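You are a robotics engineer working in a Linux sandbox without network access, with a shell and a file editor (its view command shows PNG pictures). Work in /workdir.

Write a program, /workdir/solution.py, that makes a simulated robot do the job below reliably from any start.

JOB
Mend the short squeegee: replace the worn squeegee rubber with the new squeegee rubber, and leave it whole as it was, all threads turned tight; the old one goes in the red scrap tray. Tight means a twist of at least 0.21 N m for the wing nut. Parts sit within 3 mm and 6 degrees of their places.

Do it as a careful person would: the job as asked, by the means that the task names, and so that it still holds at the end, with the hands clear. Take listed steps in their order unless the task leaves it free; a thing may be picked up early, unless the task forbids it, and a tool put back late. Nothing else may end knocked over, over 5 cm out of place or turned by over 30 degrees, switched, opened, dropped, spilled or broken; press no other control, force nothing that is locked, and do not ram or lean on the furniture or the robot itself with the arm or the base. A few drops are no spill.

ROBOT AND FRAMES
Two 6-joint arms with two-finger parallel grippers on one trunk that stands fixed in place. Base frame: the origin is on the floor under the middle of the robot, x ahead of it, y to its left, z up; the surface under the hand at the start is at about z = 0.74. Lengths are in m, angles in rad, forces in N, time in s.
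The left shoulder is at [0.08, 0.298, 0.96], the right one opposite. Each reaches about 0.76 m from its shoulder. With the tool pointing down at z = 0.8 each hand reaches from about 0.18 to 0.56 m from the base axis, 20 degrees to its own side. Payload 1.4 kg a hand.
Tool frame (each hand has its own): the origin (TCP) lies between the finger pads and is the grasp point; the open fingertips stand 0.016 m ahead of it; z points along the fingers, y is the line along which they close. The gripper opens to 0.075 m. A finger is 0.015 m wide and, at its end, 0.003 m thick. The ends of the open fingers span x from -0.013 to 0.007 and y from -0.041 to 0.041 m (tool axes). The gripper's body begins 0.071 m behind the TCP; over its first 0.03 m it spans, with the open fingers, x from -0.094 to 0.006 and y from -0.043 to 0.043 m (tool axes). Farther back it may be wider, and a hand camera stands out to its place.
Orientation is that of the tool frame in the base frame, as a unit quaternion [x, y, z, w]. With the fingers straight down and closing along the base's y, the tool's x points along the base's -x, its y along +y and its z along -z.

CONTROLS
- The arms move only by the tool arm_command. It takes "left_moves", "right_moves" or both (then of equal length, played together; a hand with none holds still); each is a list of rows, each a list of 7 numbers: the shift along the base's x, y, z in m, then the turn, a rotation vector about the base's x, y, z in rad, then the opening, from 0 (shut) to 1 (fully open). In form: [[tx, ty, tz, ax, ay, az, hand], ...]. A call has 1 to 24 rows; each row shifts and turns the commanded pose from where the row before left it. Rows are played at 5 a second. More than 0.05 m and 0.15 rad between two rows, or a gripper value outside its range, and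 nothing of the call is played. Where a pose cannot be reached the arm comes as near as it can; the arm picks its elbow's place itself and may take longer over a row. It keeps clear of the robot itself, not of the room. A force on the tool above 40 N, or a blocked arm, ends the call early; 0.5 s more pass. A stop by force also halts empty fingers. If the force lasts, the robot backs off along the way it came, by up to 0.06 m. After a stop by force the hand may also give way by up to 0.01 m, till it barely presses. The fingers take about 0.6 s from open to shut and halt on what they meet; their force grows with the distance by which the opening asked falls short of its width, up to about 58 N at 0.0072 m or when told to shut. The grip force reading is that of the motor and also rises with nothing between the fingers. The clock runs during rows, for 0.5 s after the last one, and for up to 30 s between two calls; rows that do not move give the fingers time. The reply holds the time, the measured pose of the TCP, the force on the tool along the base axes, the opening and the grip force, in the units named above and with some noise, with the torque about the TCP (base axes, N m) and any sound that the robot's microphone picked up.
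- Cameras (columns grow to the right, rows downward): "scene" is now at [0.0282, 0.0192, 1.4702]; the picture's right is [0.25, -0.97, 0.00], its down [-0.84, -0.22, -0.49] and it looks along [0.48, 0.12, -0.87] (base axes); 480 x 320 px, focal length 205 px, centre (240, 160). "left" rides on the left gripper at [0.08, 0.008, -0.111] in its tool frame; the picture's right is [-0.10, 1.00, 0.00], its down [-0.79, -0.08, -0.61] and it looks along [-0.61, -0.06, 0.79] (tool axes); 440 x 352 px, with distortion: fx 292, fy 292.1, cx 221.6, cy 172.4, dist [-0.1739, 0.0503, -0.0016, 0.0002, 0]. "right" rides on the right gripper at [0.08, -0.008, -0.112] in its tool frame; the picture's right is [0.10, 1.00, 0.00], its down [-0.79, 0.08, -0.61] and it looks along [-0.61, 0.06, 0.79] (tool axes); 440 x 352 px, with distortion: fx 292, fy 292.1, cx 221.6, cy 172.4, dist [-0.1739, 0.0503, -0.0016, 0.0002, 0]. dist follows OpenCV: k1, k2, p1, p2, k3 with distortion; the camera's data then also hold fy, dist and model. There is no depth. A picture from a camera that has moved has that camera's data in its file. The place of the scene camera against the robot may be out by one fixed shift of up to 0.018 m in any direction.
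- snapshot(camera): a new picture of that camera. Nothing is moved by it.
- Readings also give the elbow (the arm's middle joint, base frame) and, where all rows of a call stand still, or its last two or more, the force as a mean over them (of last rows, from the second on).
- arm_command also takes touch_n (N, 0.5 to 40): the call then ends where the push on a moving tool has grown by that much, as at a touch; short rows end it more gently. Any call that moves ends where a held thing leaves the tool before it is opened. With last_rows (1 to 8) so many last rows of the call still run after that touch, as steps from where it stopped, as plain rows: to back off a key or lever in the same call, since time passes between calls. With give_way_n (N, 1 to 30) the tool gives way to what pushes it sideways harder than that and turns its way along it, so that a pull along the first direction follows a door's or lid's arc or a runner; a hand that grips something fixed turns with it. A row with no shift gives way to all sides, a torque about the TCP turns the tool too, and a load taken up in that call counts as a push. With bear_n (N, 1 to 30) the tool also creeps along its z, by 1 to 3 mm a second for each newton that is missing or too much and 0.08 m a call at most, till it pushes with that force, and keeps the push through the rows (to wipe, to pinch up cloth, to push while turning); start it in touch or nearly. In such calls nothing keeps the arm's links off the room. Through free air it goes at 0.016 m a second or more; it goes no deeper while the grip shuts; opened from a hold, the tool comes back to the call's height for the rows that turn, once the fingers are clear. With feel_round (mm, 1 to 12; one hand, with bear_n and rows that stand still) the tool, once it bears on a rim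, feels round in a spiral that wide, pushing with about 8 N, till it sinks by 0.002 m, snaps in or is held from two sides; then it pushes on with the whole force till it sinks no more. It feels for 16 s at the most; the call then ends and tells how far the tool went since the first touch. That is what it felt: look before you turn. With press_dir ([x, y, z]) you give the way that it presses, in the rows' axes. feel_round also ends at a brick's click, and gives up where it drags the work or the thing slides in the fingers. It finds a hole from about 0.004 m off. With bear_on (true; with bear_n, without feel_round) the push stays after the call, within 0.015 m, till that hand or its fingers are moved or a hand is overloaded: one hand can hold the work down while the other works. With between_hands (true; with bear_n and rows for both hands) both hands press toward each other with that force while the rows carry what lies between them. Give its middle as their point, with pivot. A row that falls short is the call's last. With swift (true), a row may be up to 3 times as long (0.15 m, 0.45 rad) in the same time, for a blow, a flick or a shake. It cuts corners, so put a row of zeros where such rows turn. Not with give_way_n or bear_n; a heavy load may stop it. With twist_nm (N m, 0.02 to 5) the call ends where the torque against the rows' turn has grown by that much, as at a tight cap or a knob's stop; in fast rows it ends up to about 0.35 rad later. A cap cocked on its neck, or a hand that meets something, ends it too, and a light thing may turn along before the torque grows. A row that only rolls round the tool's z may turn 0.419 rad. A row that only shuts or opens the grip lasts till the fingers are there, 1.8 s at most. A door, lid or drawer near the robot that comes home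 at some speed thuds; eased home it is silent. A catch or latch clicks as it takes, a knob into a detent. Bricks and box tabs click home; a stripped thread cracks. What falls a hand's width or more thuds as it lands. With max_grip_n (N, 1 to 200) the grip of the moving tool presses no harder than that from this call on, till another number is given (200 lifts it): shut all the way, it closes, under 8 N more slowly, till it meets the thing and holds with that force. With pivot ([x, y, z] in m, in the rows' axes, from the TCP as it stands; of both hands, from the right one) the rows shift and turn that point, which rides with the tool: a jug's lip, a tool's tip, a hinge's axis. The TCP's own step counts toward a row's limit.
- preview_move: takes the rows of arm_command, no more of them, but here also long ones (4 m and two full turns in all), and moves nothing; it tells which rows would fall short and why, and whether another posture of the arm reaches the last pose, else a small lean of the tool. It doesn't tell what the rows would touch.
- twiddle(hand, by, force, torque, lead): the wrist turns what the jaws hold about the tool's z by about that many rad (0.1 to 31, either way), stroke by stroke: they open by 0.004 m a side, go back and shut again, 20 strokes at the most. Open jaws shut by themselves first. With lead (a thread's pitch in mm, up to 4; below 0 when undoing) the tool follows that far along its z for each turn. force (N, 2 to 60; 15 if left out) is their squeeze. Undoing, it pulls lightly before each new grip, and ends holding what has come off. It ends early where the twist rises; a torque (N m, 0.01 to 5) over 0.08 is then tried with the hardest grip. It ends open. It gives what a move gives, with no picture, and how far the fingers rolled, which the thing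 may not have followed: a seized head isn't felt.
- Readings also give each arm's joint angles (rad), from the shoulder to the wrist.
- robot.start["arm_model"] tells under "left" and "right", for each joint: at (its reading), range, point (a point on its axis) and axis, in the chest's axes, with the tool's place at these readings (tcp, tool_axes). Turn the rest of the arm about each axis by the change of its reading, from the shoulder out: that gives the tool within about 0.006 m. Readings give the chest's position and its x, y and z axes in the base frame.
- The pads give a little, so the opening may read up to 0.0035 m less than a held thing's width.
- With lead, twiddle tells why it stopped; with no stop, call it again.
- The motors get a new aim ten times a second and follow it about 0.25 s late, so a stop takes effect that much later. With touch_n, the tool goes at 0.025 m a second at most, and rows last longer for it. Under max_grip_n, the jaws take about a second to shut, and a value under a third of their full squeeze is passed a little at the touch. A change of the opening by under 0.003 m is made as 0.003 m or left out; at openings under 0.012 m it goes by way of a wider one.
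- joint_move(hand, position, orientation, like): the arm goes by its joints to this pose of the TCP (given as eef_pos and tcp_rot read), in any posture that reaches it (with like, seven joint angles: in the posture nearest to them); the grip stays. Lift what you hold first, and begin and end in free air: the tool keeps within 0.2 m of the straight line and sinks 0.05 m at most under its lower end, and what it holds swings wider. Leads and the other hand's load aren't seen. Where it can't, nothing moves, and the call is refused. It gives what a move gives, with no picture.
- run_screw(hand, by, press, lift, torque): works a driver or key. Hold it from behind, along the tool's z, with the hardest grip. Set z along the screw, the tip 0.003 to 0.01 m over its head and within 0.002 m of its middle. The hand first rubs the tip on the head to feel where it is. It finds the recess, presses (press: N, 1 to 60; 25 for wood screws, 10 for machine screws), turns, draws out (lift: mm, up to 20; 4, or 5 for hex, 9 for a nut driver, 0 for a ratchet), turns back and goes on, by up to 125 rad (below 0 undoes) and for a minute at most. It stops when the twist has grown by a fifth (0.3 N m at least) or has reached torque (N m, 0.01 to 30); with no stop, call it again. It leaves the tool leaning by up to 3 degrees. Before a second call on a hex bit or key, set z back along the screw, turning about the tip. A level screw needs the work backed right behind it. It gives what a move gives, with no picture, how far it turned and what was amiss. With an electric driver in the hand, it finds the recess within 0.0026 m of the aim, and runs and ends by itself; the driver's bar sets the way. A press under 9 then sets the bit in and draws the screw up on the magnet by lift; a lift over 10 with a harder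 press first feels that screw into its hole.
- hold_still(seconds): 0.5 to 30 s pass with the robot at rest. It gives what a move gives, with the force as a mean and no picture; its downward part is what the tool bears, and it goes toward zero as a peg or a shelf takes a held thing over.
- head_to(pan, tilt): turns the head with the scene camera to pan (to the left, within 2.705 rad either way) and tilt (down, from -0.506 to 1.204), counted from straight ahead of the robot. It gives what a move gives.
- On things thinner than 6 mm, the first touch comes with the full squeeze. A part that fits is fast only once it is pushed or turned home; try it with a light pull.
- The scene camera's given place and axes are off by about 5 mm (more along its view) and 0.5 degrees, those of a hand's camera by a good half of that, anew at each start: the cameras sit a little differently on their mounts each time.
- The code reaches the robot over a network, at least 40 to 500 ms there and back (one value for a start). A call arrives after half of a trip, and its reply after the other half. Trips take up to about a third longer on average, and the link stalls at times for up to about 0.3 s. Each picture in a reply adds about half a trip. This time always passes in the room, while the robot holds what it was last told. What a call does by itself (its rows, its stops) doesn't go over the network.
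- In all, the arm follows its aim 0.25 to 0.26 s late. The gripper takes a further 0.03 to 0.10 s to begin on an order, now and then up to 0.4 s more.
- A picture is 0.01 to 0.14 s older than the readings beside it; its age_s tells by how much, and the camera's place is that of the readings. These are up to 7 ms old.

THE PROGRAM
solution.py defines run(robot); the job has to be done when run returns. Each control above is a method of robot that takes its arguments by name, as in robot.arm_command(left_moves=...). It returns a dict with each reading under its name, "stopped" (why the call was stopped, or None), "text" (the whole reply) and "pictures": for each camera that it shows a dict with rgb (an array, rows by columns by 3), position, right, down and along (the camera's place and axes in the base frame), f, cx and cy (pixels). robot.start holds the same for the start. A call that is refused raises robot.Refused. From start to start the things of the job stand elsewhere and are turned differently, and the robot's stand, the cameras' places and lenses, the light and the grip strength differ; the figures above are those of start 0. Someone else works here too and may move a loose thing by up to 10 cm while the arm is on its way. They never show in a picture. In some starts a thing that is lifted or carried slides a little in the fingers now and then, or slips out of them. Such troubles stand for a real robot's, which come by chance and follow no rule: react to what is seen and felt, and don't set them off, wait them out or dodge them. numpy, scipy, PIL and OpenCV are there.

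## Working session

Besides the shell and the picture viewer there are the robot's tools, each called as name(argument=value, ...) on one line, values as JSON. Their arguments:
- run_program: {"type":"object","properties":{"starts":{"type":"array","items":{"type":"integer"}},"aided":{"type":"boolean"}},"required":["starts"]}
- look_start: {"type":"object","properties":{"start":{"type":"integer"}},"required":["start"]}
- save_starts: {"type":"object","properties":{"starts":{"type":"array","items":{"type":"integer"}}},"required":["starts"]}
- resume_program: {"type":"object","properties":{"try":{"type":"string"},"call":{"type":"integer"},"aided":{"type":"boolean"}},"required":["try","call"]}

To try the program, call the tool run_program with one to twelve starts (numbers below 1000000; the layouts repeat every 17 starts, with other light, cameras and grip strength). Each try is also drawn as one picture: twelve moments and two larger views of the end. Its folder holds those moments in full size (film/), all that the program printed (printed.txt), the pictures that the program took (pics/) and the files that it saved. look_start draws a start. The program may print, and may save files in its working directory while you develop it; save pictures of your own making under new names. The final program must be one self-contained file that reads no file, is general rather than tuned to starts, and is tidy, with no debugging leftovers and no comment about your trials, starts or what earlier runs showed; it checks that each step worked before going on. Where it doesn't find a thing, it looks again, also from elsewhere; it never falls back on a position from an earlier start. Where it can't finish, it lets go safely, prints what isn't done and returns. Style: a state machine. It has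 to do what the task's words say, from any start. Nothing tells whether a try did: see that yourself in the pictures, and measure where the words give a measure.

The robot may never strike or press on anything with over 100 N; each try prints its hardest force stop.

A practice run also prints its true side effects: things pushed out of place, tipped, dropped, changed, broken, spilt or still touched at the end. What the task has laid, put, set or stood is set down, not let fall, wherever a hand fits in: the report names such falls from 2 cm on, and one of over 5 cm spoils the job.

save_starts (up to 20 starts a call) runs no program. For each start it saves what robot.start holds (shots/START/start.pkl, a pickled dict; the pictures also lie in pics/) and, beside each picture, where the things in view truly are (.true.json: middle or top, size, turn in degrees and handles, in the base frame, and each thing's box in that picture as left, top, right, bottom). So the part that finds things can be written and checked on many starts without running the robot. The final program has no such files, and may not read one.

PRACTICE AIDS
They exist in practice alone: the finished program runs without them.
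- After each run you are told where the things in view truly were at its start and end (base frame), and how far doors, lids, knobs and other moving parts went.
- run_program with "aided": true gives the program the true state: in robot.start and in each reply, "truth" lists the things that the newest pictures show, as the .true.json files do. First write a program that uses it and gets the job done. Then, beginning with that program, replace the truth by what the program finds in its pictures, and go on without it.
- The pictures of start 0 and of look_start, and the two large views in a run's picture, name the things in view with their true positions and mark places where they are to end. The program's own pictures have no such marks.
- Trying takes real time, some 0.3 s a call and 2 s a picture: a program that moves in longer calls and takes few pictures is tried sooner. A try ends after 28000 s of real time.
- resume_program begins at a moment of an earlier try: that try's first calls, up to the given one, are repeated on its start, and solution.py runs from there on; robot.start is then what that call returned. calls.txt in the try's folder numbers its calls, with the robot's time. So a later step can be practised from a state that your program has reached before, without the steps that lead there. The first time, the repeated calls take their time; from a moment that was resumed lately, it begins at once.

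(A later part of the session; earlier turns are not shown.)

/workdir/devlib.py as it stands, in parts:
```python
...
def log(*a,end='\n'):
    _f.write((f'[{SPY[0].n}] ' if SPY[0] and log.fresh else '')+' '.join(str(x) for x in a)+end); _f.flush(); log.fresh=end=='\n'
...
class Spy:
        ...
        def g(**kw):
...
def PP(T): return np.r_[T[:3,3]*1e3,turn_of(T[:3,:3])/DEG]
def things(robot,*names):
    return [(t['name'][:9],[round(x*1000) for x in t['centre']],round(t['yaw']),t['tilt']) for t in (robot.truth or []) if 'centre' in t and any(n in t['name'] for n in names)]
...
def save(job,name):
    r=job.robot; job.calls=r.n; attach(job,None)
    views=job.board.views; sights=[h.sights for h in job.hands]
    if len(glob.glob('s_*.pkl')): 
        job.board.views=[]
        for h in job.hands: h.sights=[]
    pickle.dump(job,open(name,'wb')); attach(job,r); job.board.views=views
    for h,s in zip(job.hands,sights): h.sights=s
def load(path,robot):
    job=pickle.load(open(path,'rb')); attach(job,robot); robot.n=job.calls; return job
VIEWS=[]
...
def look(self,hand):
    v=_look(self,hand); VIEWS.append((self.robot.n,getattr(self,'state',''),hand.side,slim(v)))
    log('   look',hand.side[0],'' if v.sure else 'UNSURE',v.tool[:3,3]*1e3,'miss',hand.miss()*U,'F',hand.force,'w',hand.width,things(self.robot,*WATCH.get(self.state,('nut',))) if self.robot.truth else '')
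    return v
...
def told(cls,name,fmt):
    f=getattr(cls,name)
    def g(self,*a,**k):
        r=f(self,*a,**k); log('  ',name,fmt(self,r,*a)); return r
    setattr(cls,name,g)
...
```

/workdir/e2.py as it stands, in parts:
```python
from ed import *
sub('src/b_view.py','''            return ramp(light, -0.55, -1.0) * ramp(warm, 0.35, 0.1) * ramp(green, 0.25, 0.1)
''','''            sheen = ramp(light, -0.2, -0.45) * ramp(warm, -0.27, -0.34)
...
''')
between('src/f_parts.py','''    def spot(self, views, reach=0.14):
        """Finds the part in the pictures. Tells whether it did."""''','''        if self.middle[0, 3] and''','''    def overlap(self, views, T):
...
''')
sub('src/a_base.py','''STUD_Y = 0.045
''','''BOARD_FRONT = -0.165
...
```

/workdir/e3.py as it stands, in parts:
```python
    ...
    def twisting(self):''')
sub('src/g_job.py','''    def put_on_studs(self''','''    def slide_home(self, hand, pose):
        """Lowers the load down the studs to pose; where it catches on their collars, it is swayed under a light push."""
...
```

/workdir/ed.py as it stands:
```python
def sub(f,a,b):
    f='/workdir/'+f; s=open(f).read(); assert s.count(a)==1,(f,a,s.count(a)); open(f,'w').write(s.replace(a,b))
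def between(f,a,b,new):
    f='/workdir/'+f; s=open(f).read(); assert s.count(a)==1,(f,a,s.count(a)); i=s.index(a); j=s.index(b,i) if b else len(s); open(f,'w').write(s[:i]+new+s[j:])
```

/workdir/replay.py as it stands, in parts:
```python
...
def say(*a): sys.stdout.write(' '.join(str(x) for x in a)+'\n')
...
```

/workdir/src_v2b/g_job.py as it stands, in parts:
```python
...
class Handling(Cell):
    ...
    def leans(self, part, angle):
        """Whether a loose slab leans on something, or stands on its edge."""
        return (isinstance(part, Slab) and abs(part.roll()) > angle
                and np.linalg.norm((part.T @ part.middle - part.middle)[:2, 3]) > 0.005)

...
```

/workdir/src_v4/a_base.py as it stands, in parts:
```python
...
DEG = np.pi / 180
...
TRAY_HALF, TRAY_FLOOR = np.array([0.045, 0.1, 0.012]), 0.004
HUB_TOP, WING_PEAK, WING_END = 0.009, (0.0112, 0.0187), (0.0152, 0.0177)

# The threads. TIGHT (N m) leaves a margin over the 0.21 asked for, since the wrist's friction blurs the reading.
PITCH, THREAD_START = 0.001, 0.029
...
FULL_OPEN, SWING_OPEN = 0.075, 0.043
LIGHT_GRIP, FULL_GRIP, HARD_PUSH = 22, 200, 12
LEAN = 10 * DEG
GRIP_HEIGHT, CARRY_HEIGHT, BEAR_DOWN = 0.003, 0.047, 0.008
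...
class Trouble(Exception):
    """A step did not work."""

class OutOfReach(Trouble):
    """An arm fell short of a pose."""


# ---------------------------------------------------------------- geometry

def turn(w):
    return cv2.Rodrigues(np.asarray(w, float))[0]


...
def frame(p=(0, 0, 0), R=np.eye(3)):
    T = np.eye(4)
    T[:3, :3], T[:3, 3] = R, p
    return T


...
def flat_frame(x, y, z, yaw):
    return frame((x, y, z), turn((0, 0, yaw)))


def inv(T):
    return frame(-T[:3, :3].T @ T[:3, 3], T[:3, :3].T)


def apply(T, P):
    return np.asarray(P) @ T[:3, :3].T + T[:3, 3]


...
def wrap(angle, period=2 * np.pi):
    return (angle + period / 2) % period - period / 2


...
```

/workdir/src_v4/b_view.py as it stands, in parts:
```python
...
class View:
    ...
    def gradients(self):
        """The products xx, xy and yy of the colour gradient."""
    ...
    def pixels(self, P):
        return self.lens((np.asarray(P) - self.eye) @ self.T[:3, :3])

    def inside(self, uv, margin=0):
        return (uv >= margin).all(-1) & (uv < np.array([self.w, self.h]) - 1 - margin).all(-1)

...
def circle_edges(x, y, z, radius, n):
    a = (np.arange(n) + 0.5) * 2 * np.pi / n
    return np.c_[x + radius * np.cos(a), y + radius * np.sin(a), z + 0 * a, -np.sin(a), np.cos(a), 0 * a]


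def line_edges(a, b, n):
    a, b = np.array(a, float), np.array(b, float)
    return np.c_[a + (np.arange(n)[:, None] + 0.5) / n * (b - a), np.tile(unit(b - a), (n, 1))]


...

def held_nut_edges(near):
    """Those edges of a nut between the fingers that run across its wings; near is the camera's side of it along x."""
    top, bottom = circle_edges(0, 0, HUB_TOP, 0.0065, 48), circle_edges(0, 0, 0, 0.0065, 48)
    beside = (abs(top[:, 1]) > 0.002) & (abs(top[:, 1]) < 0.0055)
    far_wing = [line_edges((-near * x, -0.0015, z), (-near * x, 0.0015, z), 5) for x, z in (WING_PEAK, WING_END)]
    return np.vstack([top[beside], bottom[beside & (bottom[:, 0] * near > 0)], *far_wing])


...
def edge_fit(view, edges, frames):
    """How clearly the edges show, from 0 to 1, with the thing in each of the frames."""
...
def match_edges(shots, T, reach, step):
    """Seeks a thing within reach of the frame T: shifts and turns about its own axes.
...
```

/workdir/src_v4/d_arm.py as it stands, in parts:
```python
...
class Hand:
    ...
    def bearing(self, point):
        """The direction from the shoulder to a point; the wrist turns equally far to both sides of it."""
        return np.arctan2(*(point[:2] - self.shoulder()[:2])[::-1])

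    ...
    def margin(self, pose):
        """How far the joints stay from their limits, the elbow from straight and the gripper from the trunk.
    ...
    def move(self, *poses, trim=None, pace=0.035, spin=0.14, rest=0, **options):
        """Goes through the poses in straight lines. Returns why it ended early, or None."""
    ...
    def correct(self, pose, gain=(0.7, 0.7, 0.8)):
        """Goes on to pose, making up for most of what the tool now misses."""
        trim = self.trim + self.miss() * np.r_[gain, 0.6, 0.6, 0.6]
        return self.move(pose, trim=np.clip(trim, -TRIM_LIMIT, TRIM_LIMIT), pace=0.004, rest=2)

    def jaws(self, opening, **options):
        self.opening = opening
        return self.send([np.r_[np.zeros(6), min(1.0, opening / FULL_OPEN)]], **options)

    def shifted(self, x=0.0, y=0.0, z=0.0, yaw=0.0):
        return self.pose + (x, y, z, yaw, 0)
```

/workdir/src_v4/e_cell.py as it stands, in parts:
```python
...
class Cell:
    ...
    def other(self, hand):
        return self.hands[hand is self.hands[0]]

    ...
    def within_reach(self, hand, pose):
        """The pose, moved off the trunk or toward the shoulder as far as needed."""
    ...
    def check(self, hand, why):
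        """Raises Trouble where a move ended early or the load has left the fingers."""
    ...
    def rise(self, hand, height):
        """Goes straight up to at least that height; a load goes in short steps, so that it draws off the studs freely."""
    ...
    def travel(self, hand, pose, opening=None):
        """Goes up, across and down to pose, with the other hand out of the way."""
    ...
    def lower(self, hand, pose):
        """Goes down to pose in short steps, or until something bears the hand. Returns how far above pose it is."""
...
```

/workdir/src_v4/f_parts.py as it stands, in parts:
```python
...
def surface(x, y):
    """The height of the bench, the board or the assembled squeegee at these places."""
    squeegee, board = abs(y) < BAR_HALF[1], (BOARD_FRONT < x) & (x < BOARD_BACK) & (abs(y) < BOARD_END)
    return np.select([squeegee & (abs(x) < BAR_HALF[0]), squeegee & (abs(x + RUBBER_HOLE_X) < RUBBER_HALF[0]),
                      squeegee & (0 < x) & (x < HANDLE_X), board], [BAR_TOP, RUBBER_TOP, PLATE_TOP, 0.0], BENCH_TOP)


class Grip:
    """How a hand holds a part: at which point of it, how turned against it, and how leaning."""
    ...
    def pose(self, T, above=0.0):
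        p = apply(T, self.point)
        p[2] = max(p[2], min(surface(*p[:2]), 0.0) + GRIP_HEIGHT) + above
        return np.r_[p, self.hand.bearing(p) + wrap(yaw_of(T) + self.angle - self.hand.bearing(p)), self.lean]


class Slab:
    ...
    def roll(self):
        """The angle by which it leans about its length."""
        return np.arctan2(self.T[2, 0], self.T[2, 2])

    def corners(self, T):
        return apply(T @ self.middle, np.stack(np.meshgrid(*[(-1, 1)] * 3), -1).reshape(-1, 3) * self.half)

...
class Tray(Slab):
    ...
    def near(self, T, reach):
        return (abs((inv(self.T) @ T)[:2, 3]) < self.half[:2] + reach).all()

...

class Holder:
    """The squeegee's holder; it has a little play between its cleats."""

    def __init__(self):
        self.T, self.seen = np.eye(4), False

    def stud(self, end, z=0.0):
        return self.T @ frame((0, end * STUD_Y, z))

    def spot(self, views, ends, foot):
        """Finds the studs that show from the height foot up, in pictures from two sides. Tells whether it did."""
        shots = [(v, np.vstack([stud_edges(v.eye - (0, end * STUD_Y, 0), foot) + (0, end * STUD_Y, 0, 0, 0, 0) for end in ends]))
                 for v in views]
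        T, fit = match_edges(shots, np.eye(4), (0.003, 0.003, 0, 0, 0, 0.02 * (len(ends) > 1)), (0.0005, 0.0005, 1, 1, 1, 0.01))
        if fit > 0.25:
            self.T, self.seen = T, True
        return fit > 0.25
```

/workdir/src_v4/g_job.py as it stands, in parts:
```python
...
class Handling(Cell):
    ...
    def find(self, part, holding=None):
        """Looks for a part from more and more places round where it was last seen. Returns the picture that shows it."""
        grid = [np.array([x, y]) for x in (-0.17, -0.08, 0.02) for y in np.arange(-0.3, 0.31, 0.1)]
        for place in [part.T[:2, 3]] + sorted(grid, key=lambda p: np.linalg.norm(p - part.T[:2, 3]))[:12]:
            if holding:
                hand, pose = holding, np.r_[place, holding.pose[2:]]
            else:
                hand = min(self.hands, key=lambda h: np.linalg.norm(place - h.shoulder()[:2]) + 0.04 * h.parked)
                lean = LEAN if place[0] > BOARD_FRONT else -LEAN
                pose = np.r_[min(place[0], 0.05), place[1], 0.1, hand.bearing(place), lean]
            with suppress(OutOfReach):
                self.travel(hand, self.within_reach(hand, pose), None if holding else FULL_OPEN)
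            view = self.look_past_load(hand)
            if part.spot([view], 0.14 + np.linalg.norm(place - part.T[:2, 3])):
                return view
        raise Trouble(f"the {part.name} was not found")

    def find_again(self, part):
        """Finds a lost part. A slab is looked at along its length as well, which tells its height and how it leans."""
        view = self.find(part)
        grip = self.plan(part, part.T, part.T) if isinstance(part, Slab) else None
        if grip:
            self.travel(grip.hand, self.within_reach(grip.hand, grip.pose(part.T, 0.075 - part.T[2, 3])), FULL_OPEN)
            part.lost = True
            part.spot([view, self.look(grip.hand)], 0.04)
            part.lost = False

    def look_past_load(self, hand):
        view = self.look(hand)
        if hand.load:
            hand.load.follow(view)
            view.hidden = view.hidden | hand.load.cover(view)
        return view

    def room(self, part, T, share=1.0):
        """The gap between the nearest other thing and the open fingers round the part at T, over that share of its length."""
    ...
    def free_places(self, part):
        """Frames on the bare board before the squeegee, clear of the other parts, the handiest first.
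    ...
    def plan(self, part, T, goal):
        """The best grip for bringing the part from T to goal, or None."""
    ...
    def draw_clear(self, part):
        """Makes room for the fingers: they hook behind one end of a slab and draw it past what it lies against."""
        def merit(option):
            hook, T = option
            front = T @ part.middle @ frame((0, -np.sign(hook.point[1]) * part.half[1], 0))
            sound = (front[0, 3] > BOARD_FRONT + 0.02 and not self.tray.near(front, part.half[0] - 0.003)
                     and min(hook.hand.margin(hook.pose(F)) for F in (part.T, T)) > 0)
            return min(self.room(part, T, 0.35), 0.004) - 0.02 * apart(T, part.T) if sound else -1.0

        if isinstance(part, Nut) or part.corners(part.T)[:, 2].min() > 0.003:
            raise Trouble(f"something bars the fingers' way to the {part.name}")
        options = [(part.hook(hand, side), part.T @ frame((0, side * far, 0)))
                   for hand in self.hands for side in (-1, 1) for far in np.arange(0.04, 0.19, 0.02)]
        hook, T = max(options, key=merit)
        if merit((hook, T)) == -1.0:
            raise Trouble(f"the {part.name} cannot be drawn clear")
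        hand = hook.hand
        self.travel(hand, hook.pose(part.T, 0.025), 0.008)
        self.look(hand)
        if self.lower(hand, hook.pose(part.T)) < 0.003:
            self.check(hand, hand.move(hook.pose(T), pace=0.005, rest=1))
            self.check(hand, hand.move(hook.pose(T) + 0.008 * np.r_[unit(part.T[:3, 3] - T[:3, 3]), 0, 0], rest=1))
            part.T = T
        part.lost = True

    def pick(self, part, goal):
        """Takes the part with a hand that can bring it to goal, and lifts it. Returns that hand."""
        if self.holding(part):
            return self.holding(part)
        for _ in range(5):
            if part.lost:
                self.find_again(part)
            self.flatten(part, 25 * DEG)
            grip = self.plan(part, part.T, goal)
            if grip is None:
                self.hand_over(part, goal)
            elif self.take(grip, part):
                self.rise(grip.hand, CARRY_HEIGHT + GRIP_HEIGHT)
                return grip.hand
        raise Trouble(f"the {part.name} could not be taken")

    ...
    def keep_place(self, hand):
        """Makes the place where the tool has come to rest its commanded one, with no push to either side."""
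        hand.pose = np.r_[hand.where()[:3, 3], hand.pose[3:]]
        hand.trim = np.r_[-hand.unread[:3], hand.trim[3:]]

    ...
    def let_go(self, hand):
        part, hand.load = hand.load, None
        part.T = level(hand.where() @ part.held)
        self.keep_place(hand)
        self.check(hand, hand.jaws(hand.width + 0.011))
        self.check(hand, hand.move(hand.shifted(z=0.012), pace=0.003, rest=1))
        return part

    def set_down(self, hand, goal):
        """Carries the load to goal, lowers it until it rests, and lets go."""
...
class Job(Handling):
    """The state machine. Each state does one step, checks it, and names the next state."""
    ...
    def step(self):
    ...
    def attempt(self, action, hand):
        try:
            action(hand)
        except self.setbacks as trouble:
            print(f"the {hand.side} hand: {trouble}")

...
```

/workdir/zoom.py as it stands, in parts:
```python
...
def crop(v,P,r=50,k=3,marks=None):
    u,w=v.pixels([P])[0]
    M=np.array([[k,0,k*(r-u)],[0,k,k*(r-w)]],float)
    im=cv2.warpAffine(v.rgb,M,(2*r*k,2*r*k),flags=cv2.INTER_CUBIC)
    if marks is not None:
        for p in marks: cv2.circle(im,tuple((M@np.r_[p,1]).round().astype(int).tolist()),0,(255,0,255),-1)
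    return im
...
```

```bash
cd /workdir; cat > /tmp/z.py <<'E'
from PIL import Image
P='runs/070_start90/pics/'
L=[('809_right',340,76),('807_right',261,196),('793_right',156,118),('406_right',345,90),('544_right',338,70),('784_right',115,25)]
W=Image.new('RGB',(1440,960))
for k,(n,x,y) in enumerate(L):
    r=30 if k<3 else 48
    W.paste(Image.open(P+n+'.png').crop((x-r,y-r,x+r,y+r)).resize((480,480),Image.BICUBIC),(480*(k%3),480*(k//3)))
W.save('my/z90.png')
E
python /tmp/z.py; sed -n 150,200p devlib.py; cat src/c_board.py | head -60
```

```text
            hand.jaws(hand.width+0.014); hand.load=None; part.T=T; part.lost=True
            job.attempt(job.free_hand,hand); job.look(hand); log('### DROPPED at',spot,things(robot,key,'tray'))
            n0=robot.n; job.tries=Counter(); job.state=s
            while job.state==s and job.tries[job.state,job.nut.end]<job.TRIES: job.step()
            log('### RESULT',job.state,job.tries[s,job.nut.end],robot.n-n0,things(robot,key,'tray'))
            res.append((job.state!=s,job.tries[s,job.nut.end],robot.n-n0)); save(job,f's_{robot.n}.pkl')
            if job.state==s: break
            job.state=s
        print(res)
    except Exception: log(traceback.format_exc()); print('EXC',res)
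    pickle.dump(VIEWS,open('views.pkl','wb'))
_swing2=Handling.swing
def swing2(self,hand,nut,angle,**o):
    why=_swing2(self,hand,nut,angle,**o)
    if angle<0: log('   swing %.0f'%(angle/DEG),why or '','tw %.2f'%hand.twisting(),'M %.2f'%hand.moment[2],'lag',(gap(hand.aim,hand.read)*U).round(1).tolist(),'F',hand.force.round().tolist(),'w',hand.width,'yaw %.0f'%((hand.pose[3]-hand.bearing(hand.pose))/DEG))
    return why
Handling.swing=swing2
# ---------------------------------------------------------------- the board as a landmark

class Board:
    """A top view of the board's grain and specks, made from the hands' pictures; it tells where a camera is."""
    STEP, BLOCK, BLOCKS = 0.0007, 16, (30, 74)
    CORNER = np.array([-0.2, -0.41, 0.0])

    def __init__(self):
        self.views = []
        self.map = None
        i, j = np.meshgrid(*((np.arange(n) + 0.5) * self.BLOCK - 0.5 for n in self.BLOCKS), indexing="ij")
        self.centres = self.CORNER + np.stack([i, j, 0 * i], -1) * self.STEP

    def top_view(self, view):
        """The fine pattern of the wood in a picture, where it is valid, and its first block; or None."""
        uv = view.pixels(self.centres)
        seen = (cv2.remap(view.wood, uv.astype(np.float32), None, cv2.INTER_NEAREST) > 0)
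        seen &= np.linalg.norm(self.centres - view.eye, axis=-1) < 0.45
        if not seen.any():
            return None
        at = np.argwhere(seen)
        lo, hi = np.maximum(at.min(0) - 1, 0), np.minimum(at.max(0) + 2, self.BLOCKS)
        uv = view.grid(frame(self.CORNER + np.r_[lo, 0] * self.BLOCK * self.STEP), (hi - lo) * self.BLOCK, self.STEP)
        mask = cv2.remap(view.wood, uv, None, cv2.INTER_NEAREST).astype(np.float32)
        image = cv2.remap(view.log, uv, None, cv2.INTER_LINEAR) * mask[..., None]
        fine, broad = (cv2.GaussianBlur(image, (0, 0), s) / np.maximum(cv2.GaussianBlur(mask, (0, 0), s), 1e-3)[..., None]
                       for s in (1.3, 4.0))
        return (fine - broad) * mask[..., None], cv2.erode(mask, disk(3)), lo

    def shifts(self, A, B):
        """Block by block, the normal equations for the shift between two top views; or None."""
        if A is None or B is None:
            return None
        lo = np.maximum(A[2], B[2])
        size = np.minimum(*(X[2] + np.array(X[1].shape) // self.BLOCK for X in (A, B))) - lo
        if size.min() < 1:
            return None
        cut_a, cut_b = (tuple(slice(s * self.BLOCK, (s + n) * self.BLOCK) for s, n in zip(lo - X[2], size)) for X in (A, B))
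        mask, a, b = A[1][cut_a] * B[1][cut_b], A[0][cut_a], B[0][cut_b]
        if mask.sum() < 2000:
            return None

        def mean(X):
            X = X[..., 0] + X[..., 1] + X[..., 2] if X.ndim == 3 else X
            return cv2.resize(X * mask, size[::-1].tolist(), interpolation=cv2.INTER_AREA).astype(float)

        filled, aa, bb = mean(mask), mean(a * a), mean(b * b)
        likeness = mean(a * b) / np.sqrt(aa * bb + 1e-14)
        ka, kb = (np.kron((e + 1e-7) ** -0.5, np.ones((self.BLOCK,) * 2)).astype(np.float32)[..., None] for e in (aa, bb))
        gx, gy = ((cv2.Sobel(a, -1, *d) * ka + cv2.Sobel(b, -1, *d) * kb) / 16 for d in ((0, 1), (1, 0)))
        diff, ok = a * ka - b * kb, (filled > 0.3) & (likeness > 0.55)
        if ok.sum() < 8:
            return None
        weight, xy = (filled * 6 / (1.02 - likeness))[ok, None], mean(gx * gy)
        H = np.stack([mean(gx * gx), xy, xy, mean(gy * gy)], -1)[ok] * weight / self.STEP ** 2
        r = np.stack([mean(gx * diff), mean(gy * diff)], -1)[ok] * weight / self.STEP
        return self.centres[tuple((np.argwhere(ok) + lo).T)], H.reshape(-1, 2, 2), r, ok.sum() / (filled > 0.3).sum()

    @staticmethod
    def solve(terms, spread, pull):
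```

View /workdir/my/z90.png

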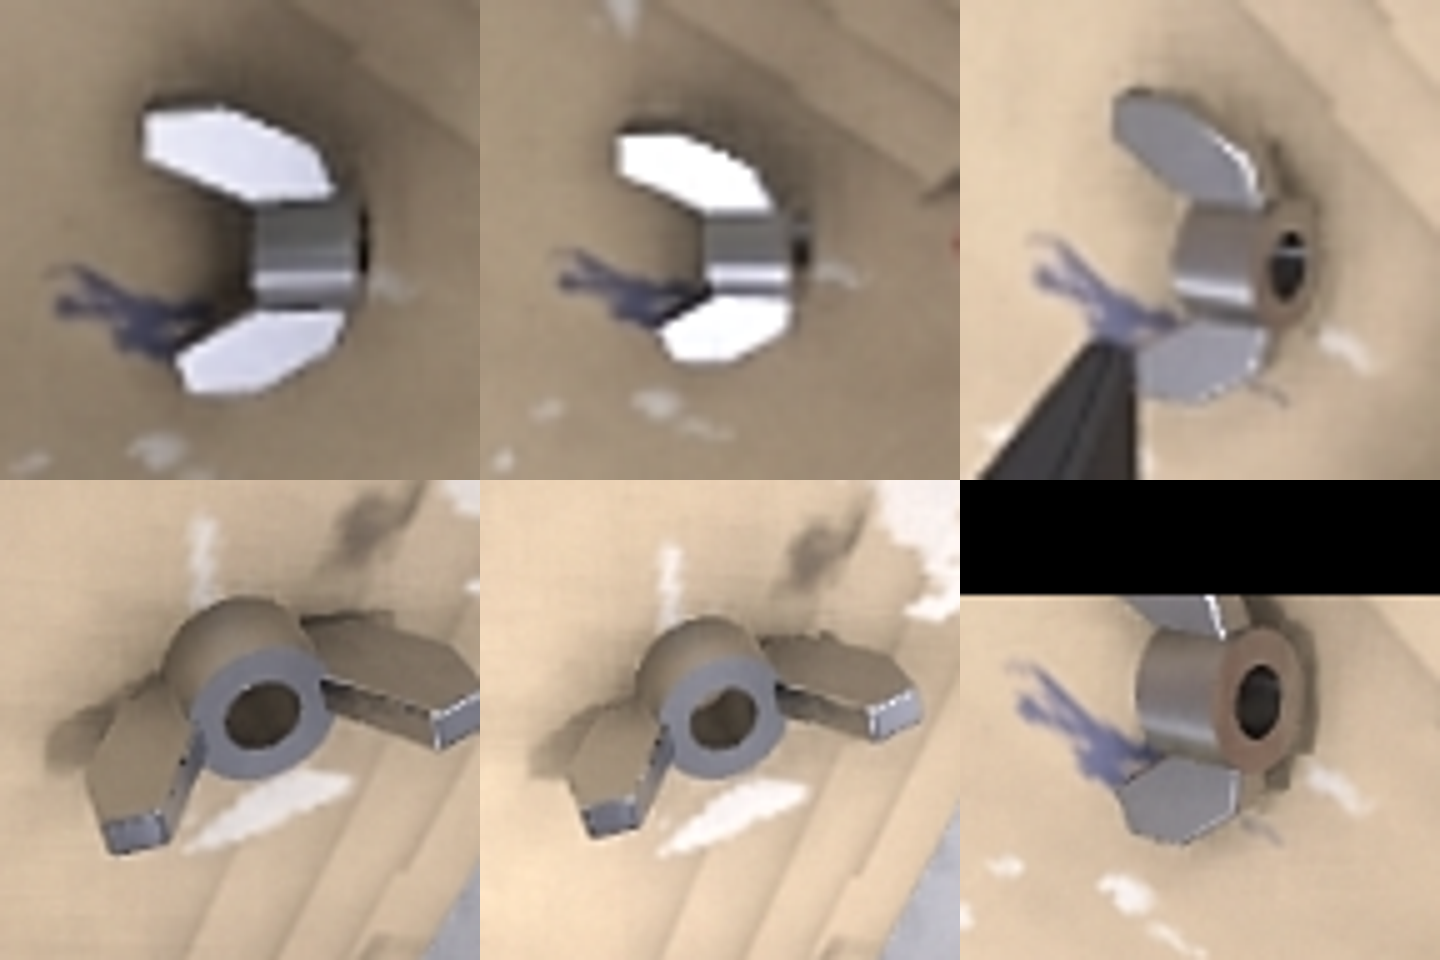

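```bash
cd /workdir; ls runs/*/s_*.pkl | awk -F/ '{print $2}' | uniq -c | tail -40 | tr '\n' ' '; cat > /tmp/feas.py <<'E'
import sys; sys.path.insert(0,'/workdir')
from replay import *
job=pickle.load(open('/workdir/runs/047_start37/s_520.pkl','rb'))
say(job.hands[0].chain.range.round(2).tolist(), [PP(n.T).round() for n in job.nuts], PP(inv(job.hands[0].work)).round())
W=[h.work.copy() for h in job.hands]; S0=inv(W[0])[:2,3]
for S in [(0.355,0.06),(0.405,0.11),(0.455,0.01),(0.505,0.06)]:
  for h,w in zip(job.hands,W): h.work=w@frame((S0[0]-S[0],S0[1]-S[1],0))
  for p in [(-0.13,0.06),(-0.08,0.0),(-0.08,0.18)]:
    out=[]
    for u in range(0,360,30):  # direction in which the fingers point
        best=[0,0]
        for h in job.hands:
            for i,(a,s) in enumerate(((0,1),(np.pi,-1))):
                b=h.bearing(np.array(p)); yaw=b+wrap(u*DEG+a-b)
                for L in (40,35,30,25,20,10):
                    if min(h.margin(np.r_[p,z,yaw,s*L*DEG]) for z in (0.004,0.065))>0: best[i]=max(best[i],L); break
        out.append('%2d/%2d'%tuple(best))
    say(S,p,' '.join(out))
E
cd /tmp && python feas.py
```

```text
     13 036_start30      13 036_start31      20 036_start32      13 036_start33      13 036_start34      13 036_start35      13 036_start36       8 037_start21       2 044_start23      14 047_start17      14 047_start18      14 047_start19      14 047_start21      14 047_start25      14 047_start35      14 047_start37      15 047_start38      20 047_start40      14 047_start42       1 048_start40       2 049_start40      18 050_start1      14 050_start18      14 050_start4      14 050_start8       8 051_start1       1 052_start1       1 056_start37       7 059_start37       1 060_start37       1 061_start37       6 062_start37       3 063_start37       1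 064_start37       5 065_start37      14 067_start196      14 067_start72      14 067_start73      16 067_start76       1 069_start76 [[-2.58, 3.02], [-1.54, 2.06], [0.03, 3.05], [-1.54, 1.54], [0.03, 3.11], [-2.06, 2.06]] [array([-131.,   60.,    0.,    0.,    0.,  -44.]), array([ -0., -45.,  29.,   0.,   0., -42.])] [462. -10. 749.   0.   0.   1.]
(0.355, 0.06) (-0.13, 0.06) 10/ 0 10/ 0 10/ 0 40/40 40/40 40/40 25/40 20/40 40/40 25/ 0 10/ 0 10/ 0
(0.355, 0.06) (-0.08, 0.0) 10/ 0 20/10 40/40 40/35 40/40 40/40 10/35 25/40 40/40 40/40 40/20 10/ 0
(0.355, 0.06) (-0.08, 0.18) 10/ 0 10/ 0 40/30 40/40 40/40  0/40  0/40  0/40 10/40 40/40 40/25 10/ 0
(0.405, 0.11) (-0.13, 0.06) 10/ 0 20/ 0 40/35 40/40 40/40 40/40  0/40  0/40 35/40 40/40 35/ 0 10/ 0
(0.405, 0.11) (-0.08, 0.0) 40/35 40/40 40/40 40/40 40/40 40/40  0/30  0/40 40/40 40/40 40/ 0 40/35
(0.405, 0.11) (-0.08, 0.18) 35/ 0 40/ 0 40/40 40/40 10/40  0/40  0/35  0/40  0/40 35/40 40/40 40/ 0
(0.455, 0.01) (-0.13, 0.06) 35/35 40/40 40/40 40/35 40/40 40/40  0/30 10/40 40/40 40/40 40/10 40/40
(0.455, 0.01) (-0.08, 0.0) 40/ 0 40/40 40/40 40/25 40/40 35/40  0/20 20/30 40/40 40/40 40/30 40/40
(0.455, 0.01) (-0.08, 0.18) 40/40 40/40 40/40 40/40 40/40  0/25  0/25  0/35 25/40 40/40 40/40 40/ 0
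(0.505, 0.06) (-0.13, 0.06) 40/40 40/40 40/40 40/40 40/40 25/20  0/25  0/35 40/40 40/40 40/ 0 40/ 0
(0.505, 0.06) (-0.08, 0.0) 40/ 0 40/40 40/40 40/30 40/40 30/10  0/10  0/20 40/40 40/40 40/ 0 40/40
(0.505, 0.06) (-0.08, 0.18) 40/ 0 40/ 0 40/40 40/40  0/30  0/20  0/20  0/25 10/40 40/40 40/40 40/ 0
```

```bash
cd /workdir; cat > /tmp/e1.py <<'E'
import sys; sys.path.insert(0,'/workdir')
from ed import sub, between
sub('src/a_base.py','''HUB_TOP, WING_PEAK, WING_END = 0.009, (0.0112, 0.0187), (0.0152, 0.0177)
''','''HUB_TOP, WING_PEAK, WING_END, WING_ELBOW = 0.009, (0.0112, 0.0187), (0.0152, 0.0177), (0.0156, 0.011)
''')
sub('src/a_base.py','''LIGHT_GRIP, FULL_GRIP, HARD_PUSH = 22, 200, 12''','''LOOSE_GRIP, LIGHT_GRIP, FULL_GRIP, HARD_PUSH = 3, 22, 200, 12''')
sub('src/a_base.py','''class OutOfReach(Trouble):
    """An arm fell short of a pose."""
''','''class OutOfReach(Trouble):
    """An arm fell short of a pose."""


class NotFound(Trouble):
    """No picture showed a part."""
''')
sub('src/b_view.py','''def held_nut_edges(near):''','''def nut_side_edges():
    """The edges on a wing nut's side that faces along y."""
    outline = np.array([(0.0062, HUB_TOP), (0.0062, 0.001), (0.0103, 0.0022), WING_ELBOW, WING_END, WING_PEAK])
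    rims = np.vstack([circle_edges(0, 0, z, 0.0065, 20) for z in (0, HUB_TOP)])
    wings = [line_edges((s * a[0], 0.0018, a[1]), (s * b[0], 0.0018, b[1]), round(np.linalg.norm(b - a) / 0.0015))
             for s in (-1, 1) for a, b in zip(outline, np.roll(outline, -1, 0))]
    return np.vstack([rims[rims[:, 1] > 0.002], *wings])


def held_nut_edges(near):''')
sub('src/f_parts.py','''class Holder:''','''class FallenNut:
    """A wing nut on its side. Its frame T lies under its widest place, with x from the hub toward the wings' tips."""
    UPRIGHT = frame((0, 0, 0.0051), turn((0, 114 * DEG, 0))) @ flat_frame(0, 0, -WING_ELBOW[1], np.pi / 2)
    EDGES = np.c_[apply(UPRIGHT, nut_side_edges()[:, :3]), nut_side_edges()[:, 3:] @ UPRIGHT[:3, :3].T]
    name, width, height, opening = "wing nut", 2 * WING_ELBOW[0], 0.016, 0.046

    def __init__(self, near):
        self.T, self.lost, self.held = near, True, None

    def grips(self, hand):
        """By the ends of its wings."""
        return [Grip(hand, (0.002, 0, GRIP_HEIGHT), angle, lean * DEG, cost)
                for angle in (0, np.pi) for lean, cost in ((0, 0), (10, 0.005), (16, 0.015), (-10, 0.03))]

    def match(self, views, T, reach, swing):
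        return match_edges([(v, self.EDGES) for v in views], T, (reach, reach, 0, 0, 0, swing), (0.001, 0.001, 1, 1, 1, 0.08))

    def guesses(self, view, reach):
        """Its likeliest frames on the board or the bench."""
        steps = np.arange(-reach, reach, 0.0015)
        x, y = (a.ravel() for a in np.meshgrid(self.T[0, 3] + steps, self.T[1, 3] + steps))
        P = np.c_[x, y, surface(x, y)]
        P = P[view.inside(view.pixels(P), 12) & (P[:, 2] <= 0)]
        u, v = view.pixels(P).round().astype(int).T
        busy = cv2.blur(np.sqrt(view.gradients()[..., ::2].sum(2)), (31, 31))
        P = P[(busy[v, u] > np.median(busy)) & (view.hidden[v, u] == 0)]
        frames = np.tile([flat_frame(0, 0, 0, yaw * DEG) for yaw in range(0, 360, 10)], (len(P), 1, 1, 1))
        frames[:, :, :3, 3] = P[:, None]
        frames = np.vstack([self.T[None], frames.reshape(-1, 4, 4)])
        return frames[np.argsort(-edge_fit(view, self.EDGES[::3], frames))[:30]]

    def spot(self, views, reach=0.14):
        """Finds it in the pictures, where it was or somewhere near. Tells whether it did."""
        T, fit = self.match(views, self.T, 0.004, 0.25)
        if self.lost or fit < 0.3:
            T, fit = max((self.match(views, F, 0.001, 0.08) for F in self.guesses(views[-1], reach)), key=lambda f: f[1])
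            self.fitv = fit
            if fit < 0.4:
                return False
        self.fitv = fit
        self.T, self.lost = T, False
        return True

    def take(self, view):
        self.held = inv(view.tool) @ self.T
        self.held[1, 3] = 0

    def follow(self, view):
        self.T = view.tool @ self.held
        return True


class Holder:''')
sub('src/g_job.py','''raise Trouble(f"the {part.name} was not found")''','''raise NotFound(f"the {part.name} was not found")''')
between('src/g_job.py','''    def find_again(self, part):''','''    def look_past_load(self, hand):''','''    def find_again(self, part):
        """Finds a lost part. A slab is looked at along its length as well, which tells its height and how it leans.

        A nut that stands nowhere is sought on its side, and stood up."""
        try:
            view = self.find(part)
        except NotFound:
            if not isinstance(part, Nut):
                raise
            return self.stand_up(part)
        grip = self.plan(part, part.T, part.T) if isinstance(part, Slab) else None
        if grip:
            self.travel(grip.hand, self.within_reach(grip.hand, grip.pose(part.T, 0.075 - part.T[2, 3])), FULL_OPEN)
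            part.lost = True
            part.spot([view, self.look(grip.hand)], 0.04)
            part.lost = False

''')
sub('src/g_job.py','''if isinstance(part, Nut) or part.corners(part.T)''','''if not isinstance(part, Slab) or part.corners(part.T)''')
sub('src/g_job.py','''    def pick(self, part, goal):''','''    def stand_up(self, nut):
        """Finds a nut on its side, lays it where there is room, and tips it onto its hub.

        The hand takes it leaning one way and sets it down leaning the other. The rest of the turn comes from drawing
        it over the board in a loose grip."""
        def ease(option):
            T, *grips = option
            margin = min(0.1, *(g.hand.margin(g.pose(T, up)) for g in grips for up in (0, 0.06)))
            return margin - abs(apply(inv(self.hands[0].work), T[:3, 3])[1]) / 2

        fallen = FallenNut(nut.T)
        self.find(fallen)
        options = [(T @ flat_frame(0, 0, 0, yaw), *(Grip(hand, (-0.001, 0, 0.0038), 0, lean * DEG, 0) for lean in (-32, 42)))
                   for T in self.free_places(self.bar)[:6] for yaw in (-np.pi / 2, np.pi / 2) for hand in self.hands]
        place, first, last = max(options, key=ease)
        hand, nut.T = first.hand, fallen.T
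        self.set_down(self.pick(fallen, place), place)
        nut.T = place
        if not self.take(first, fallen):
            raise Trouble("the wing nut lies on its side and was not taken")
        self.travel(hand, last.pose(place, 0.02))
        self.lower(hand, last.pose(place, 0.002))
        self.keep_place(hand)
        self.look(hand)
        self.check(hand, hand.jaws(0, max_grip_n=LOOSE_GRIP))
        for _ in range(3):
            self.look(hand)
            self.check(hand, hand.correct(hand.shifted(*place[:3, :3] @ (-0.003, 0, -0.0007))))
        self.look(hand)
        self.let_go(hand)
        self.travel(hand, first.pose(place, 0.04), fallen.opening)
        if not nut.spot([self.look(hand)], 0.03):
            raise Trouble("the wing nut did not stay upright")

    def pick(self, part, goal):''')
E
python /tmp/e1.py; cat ed.py; ./build.sh; grep -n "def look_past_load" -B3 src/g_job.py | head
cat >> devlib.py <<'E'
told(FallenNut,'spot',lambda s,r,*a:('FALLEN',r,PP(s.T).round(1).tolist(),round(float(getattr(s,'fitv',0)),2)))
told(Handling,'lower',lambda s,r,h,p:(round(r*1e3,1),h.force.tolist()))
def topple(robot,path,spots,end=None,quick=True):
    """Dev only: lets the nut fall tilted at given places, then takes it again."""
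    robot=Spy(robot); res=[]
    try:
        job=load(path,robot); nut=job.nut
        job.pushes=Counter(); job.holder.seen=True
        for h in job.hands: h.stopped=False
        goal=job.holder.stud(nut.end,THREAD_START)
        for spot in list(spots)+[None]:
            n0=robot.n
            for t in range(3):
                try:
                    if quick and nut.lost and t==0: job.stand_up(nut)
                    hand=job.pick(nut,goal); break
                except job.setbacks as e:
                    log('failed:',e)
                    for h in job.hands: job.attempt(job.free_hand,h)
                    if quick==2: t=None; break
            else: t=None
            if t is None: res.append('FAIL'); break
            res.append((t,robot.n-n0)); log('### HELD',res[-1]); save(job,f's_{robot.n}.pkl')
            if spot is None: break
            x,y,yaw=spot
            job.set_down(hand,frame((x,y,0)))
            # shut fingers push against a wing from the side, swiftly
            b=hand.bearing(nut.T[:3,3]); g=job.plan(nut,nut.T,nut.T); job.take(g,nut); hand=g.hand
            job.rise(hand,0.02); hand.move(np.r_[x,y,0.02,b+wrap(yaw*DEG-b,np.pi),0.1],rest=1)
            s=np.sign(np.cos(yaw*DEG-hand.pose[3])); t0=hand.trim
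            hand.move(hand.pose,trim=t0+np.r_[0,0,0,s*0.75*np.cos(hand.pose[3]),s*0.75*np.sin(hand.pose[3]),0],rest=2)
            hand.jaws(0.025); hand.load=None; nut.lost=True
            hand.move(hand.shifted(z=0.03)); hand.move(hand.pose,trim=t0,rest=2)
            job.attempt(job.free_hand,hand); job.look(hand); log('### DROPPED at',spot,things(robot,'nut')); save(job,f's_{robot.n}.pkl')
        if end and res[-1]!='FAIL':
            while job.state!=end and job.tries[job.state,job.nut.end]<job.TRIES: job.step()
            res.append(job.state)
        print(res)
    except Exception: log(traceback.format_exc()); print('EXC',res)
    pickle.dump(VIEWS,open('views.pkl','wb'))
E
cat > solution.py <<'E'
import sys; sys.path.insert(0,'/workdir')
from devlib import *
def run(robot): topple(robot,'/workdir/runs/047_start37/s_697.pkl',[(-0.11,0.03,60)],quick=2)
E
grep "=== STATE" runs/047_start37/dev.txt | cut -c1-60
```

```text
def sub(f,a,b):
    f='/workdir/'+f; s=open(f).read(); assert s.count(a)==1,(f,a,s.count(a)); open(f,'w').write(s.replace(a,b))
def between(f,a,b,new):
    f='/workdir/'+f; s=open(f).read(); assert s.count(a)==1,(f,a,s.count(a)); i=s.index(a); j=s.index(b,i) if b else len(s); open(f,'w').write(s[:i]+new+s[j:])
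51-            part.spot([view, self.look(grip.hand)], 0.04)
52-            part.lost = False
53-
54:    def look_past_load(self, hand):
[0] === STATE survey_bench 1 clock 0 pics 0 real 0
[35] === STATE unscrew_nut 1 clock 63.2 pics 17 real 120
[151] === STATE remove_nut 1 clock 341.6 pics 22 real 487
[178] === STATE unscrew_nut -1 clock 386.4 pics 30 real 547
[292] === STATE remove_nut -1 clock 631.8 pics 35 real 976
[315] === STATE remove_bar -1 clock 670.6 pics 41 real 1034
[341] === STATE scrap_old -1 clock 714.3 pics 47 real 1091
[375] === STATE fit_new -1 clock 771.9 pics 56 real 1171
[432] === STATE fit_bar -1 clock 865.9 pics 70 real 1295
[477] === STATE fit_nut -1 clock 935.5 pics 83 real 1397
[520] === STATE tighten_nut -1 clock 1007.3 pics 95 real 149
[658] === STATE fit_nut 1 clock 1299.4 pics 103 real 1960
[697] === STATE tighten_nut 1 clock 1364.0 pics 114 real 203
[824] === STATE try_nuts 1 clock 1646.5 pics 122 real 2386
[892] === STATE inspect 1 clock 1758.1 pics 142 real 2517
```

```bash
cd /workdir; python - <<'E'
from ed import *
sub('devlib.py','job=load(path,robot); nut=job.nut\n','job=load(path,robot); nut=job.nuts[0]\n')
E
cat > solution.py <<'E'
import sys; sys.path.insert(0,'/workdir')
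from devlib import *
def run(robot): topple(robot,'/workdir/runs/047_start37/s_178.pkl',[(-0.11,0.03,60)],quick=2)
E
```

```text
(no output)
```

resume_program(try="047_start37", call=178, aided=true)

```text
refused: try: one of 070_start90, 070_start91, 070_start75, 070_start85, 070_start71, 070_start70, 070_start93, 070_start84, 070_start89, 070_start81, 070_start86, 070_start213
```

```bash
cd /workdir; python - <<'E'
from ed import *
sub('devlib.py','        job=load(path,robot); nut=job.nuts[0]\n','''        if path: job=load(path,robot)
        else:
            job=Job(robot)
            while job.nut is job.nuts[0]: job.step()
            save(job,f's_{robot.n}.pkl')
        nut=job.nuts[0]
''')
E
cat > solution.py <<'E'
import sys; sys.path.insert(0,'/workdir')
from devlib import *
def run(robot): topple(robot,None,[(-0.11,0.03,60)],quick=2)
E
```

```text
(no output)
```

run_program(starts=[90,19], aided=true)

```text
start 90: the program ran to its end; ended at 410 s after 264 calls; force stops 0; side effects: none; picture: runs/071_start90/film.png
truly, at the start (base frame, m): new squeegee rubber middle [0.469, 0.145, 0.761], turned -90.0 degrees; clamp bar middle [0.455, -0.09, 0.768], turned -90.0 degrees; wing nut middle [0.455, -0.045, 0.781], turned -90.0 degrees; wing nut middle [0.455, -0.135, 0.781], turned -90.0 degrees; worn squeegee rubber middle [0.443, -0.09, 0.759], turned -90.0 degrees; red scrap tray top [0.475, -0.33, 0.753], turned -90.0 degrees; red scrap tray middle [0.475, -0.33, 0.761], turned -90.0 degrees; squeegee work board middle [0.425, -0.09, 0.748], turned -90.0 degrees; squeegee holder middle [0.479, -0.09, 0.767], turned -90.0 degrees
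truly, at the end (base frame, m): new squeegee rubber middle [0.47, 0.145, 0.761], turned -90.0 degrees; clamp bar middle [0.455, -0.09, 0.768], turned -90.0 degrees; wing nut middle [0.348, -0.059, 0.758], turned 55.0 degrees; wing nut middle [0.455, -0.135, 0.781], turned -90.0 degrees; worn squeegee rubber middle [0.444, -0.09, 0.759], turned -90.0 degrees; red scrap tray top [0.475, -0.33, 0.753], turned -90.0 degrees; red scrap tray middle [0.475, -0.33, 0.761], turned -90.0 degrees; squeegee work board middle [0.425, -0.09, 0.748], turned -90.0 degrees; squeegee holder middle [0.479, -0.09, 0.767], turned -90.0 degrees; printed yellow t-shirt middle [0.491, 0.52, 0.775], its own corners (two of the hem, then the upper outer ends) [[0.572, 0.515, 0.742], [0.496, 0.497, 0.741], [0.475, 0.618, 0.741], [0.552, 0.447, 0.743]], the middle of its top edge [0.399, 0.573, 0.742], 17% lying open; squeegee leaflet middle [0.74, -0.081, 0.873], turned -90.0 degrees
EXC [(0, 17)]

start 19: the program ran to its end; ended at 414 s after 254 calls; force stops 0; side effects: none; picture: runs/071_start19/film.png
truly, at the start (base frame, m): new squeegee rubber middle [0.419, 0.345, 0.761], turned -90.0 degrees; clamp bar middle [0.405, 0.11, 0.768], turned -90.0 degrees; wing nut middle [0.405, 0.155, 0.781], turned -90.0 degrees; wing nut middle [0.405, 0.065, 0.781], turned -90.0 degrees; worn squeegee rubber middle [0.393, 0.11, 0.759], turned -90.0 degrees; red scrap tray top [0.425, -0.13, 0.753], turned -90.0 degrees; squeegee work board middle [0.375, 0.11, 0.748], turned -90.0 degrees; squeegee holder middle [0.429, 0.11, 0.767], turned -90.0 degrees; red scrap tray middle [0.425, -0.13, 0.761], turned -90.0 degrees; squeegee leaflet middle [0.668, 0.117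, 0.873], turned -92.0 degrees
truly, at the end (base frame, m): new squeegee rubber middle [0.419, 0.345, 0.761], turned -90.0 degrees; clamp bar middle [0.405, 0.11, 0.768], turned -90.0 degrees; worn squeegee rubber middle [0.394, 0.11, 0.759], turned -90.0 degrees; red scrap tray top [0.425, -0.13, 0.753], turned -90.0 degrees; squeegee holder middle [0.429, 0.11, 0.767], turned -90.0 degrees; squeegee work board middle [0.375, 0.11, 0.748], turned -90.0 degrees; squeegee leaflet middle [0.668, 0.117, 0.873], turned -92.0 degrees; red scrap tray middle [0.425, -0.13, 0.761], turned -90.0 degrees
EXC [(0, 17)]
```

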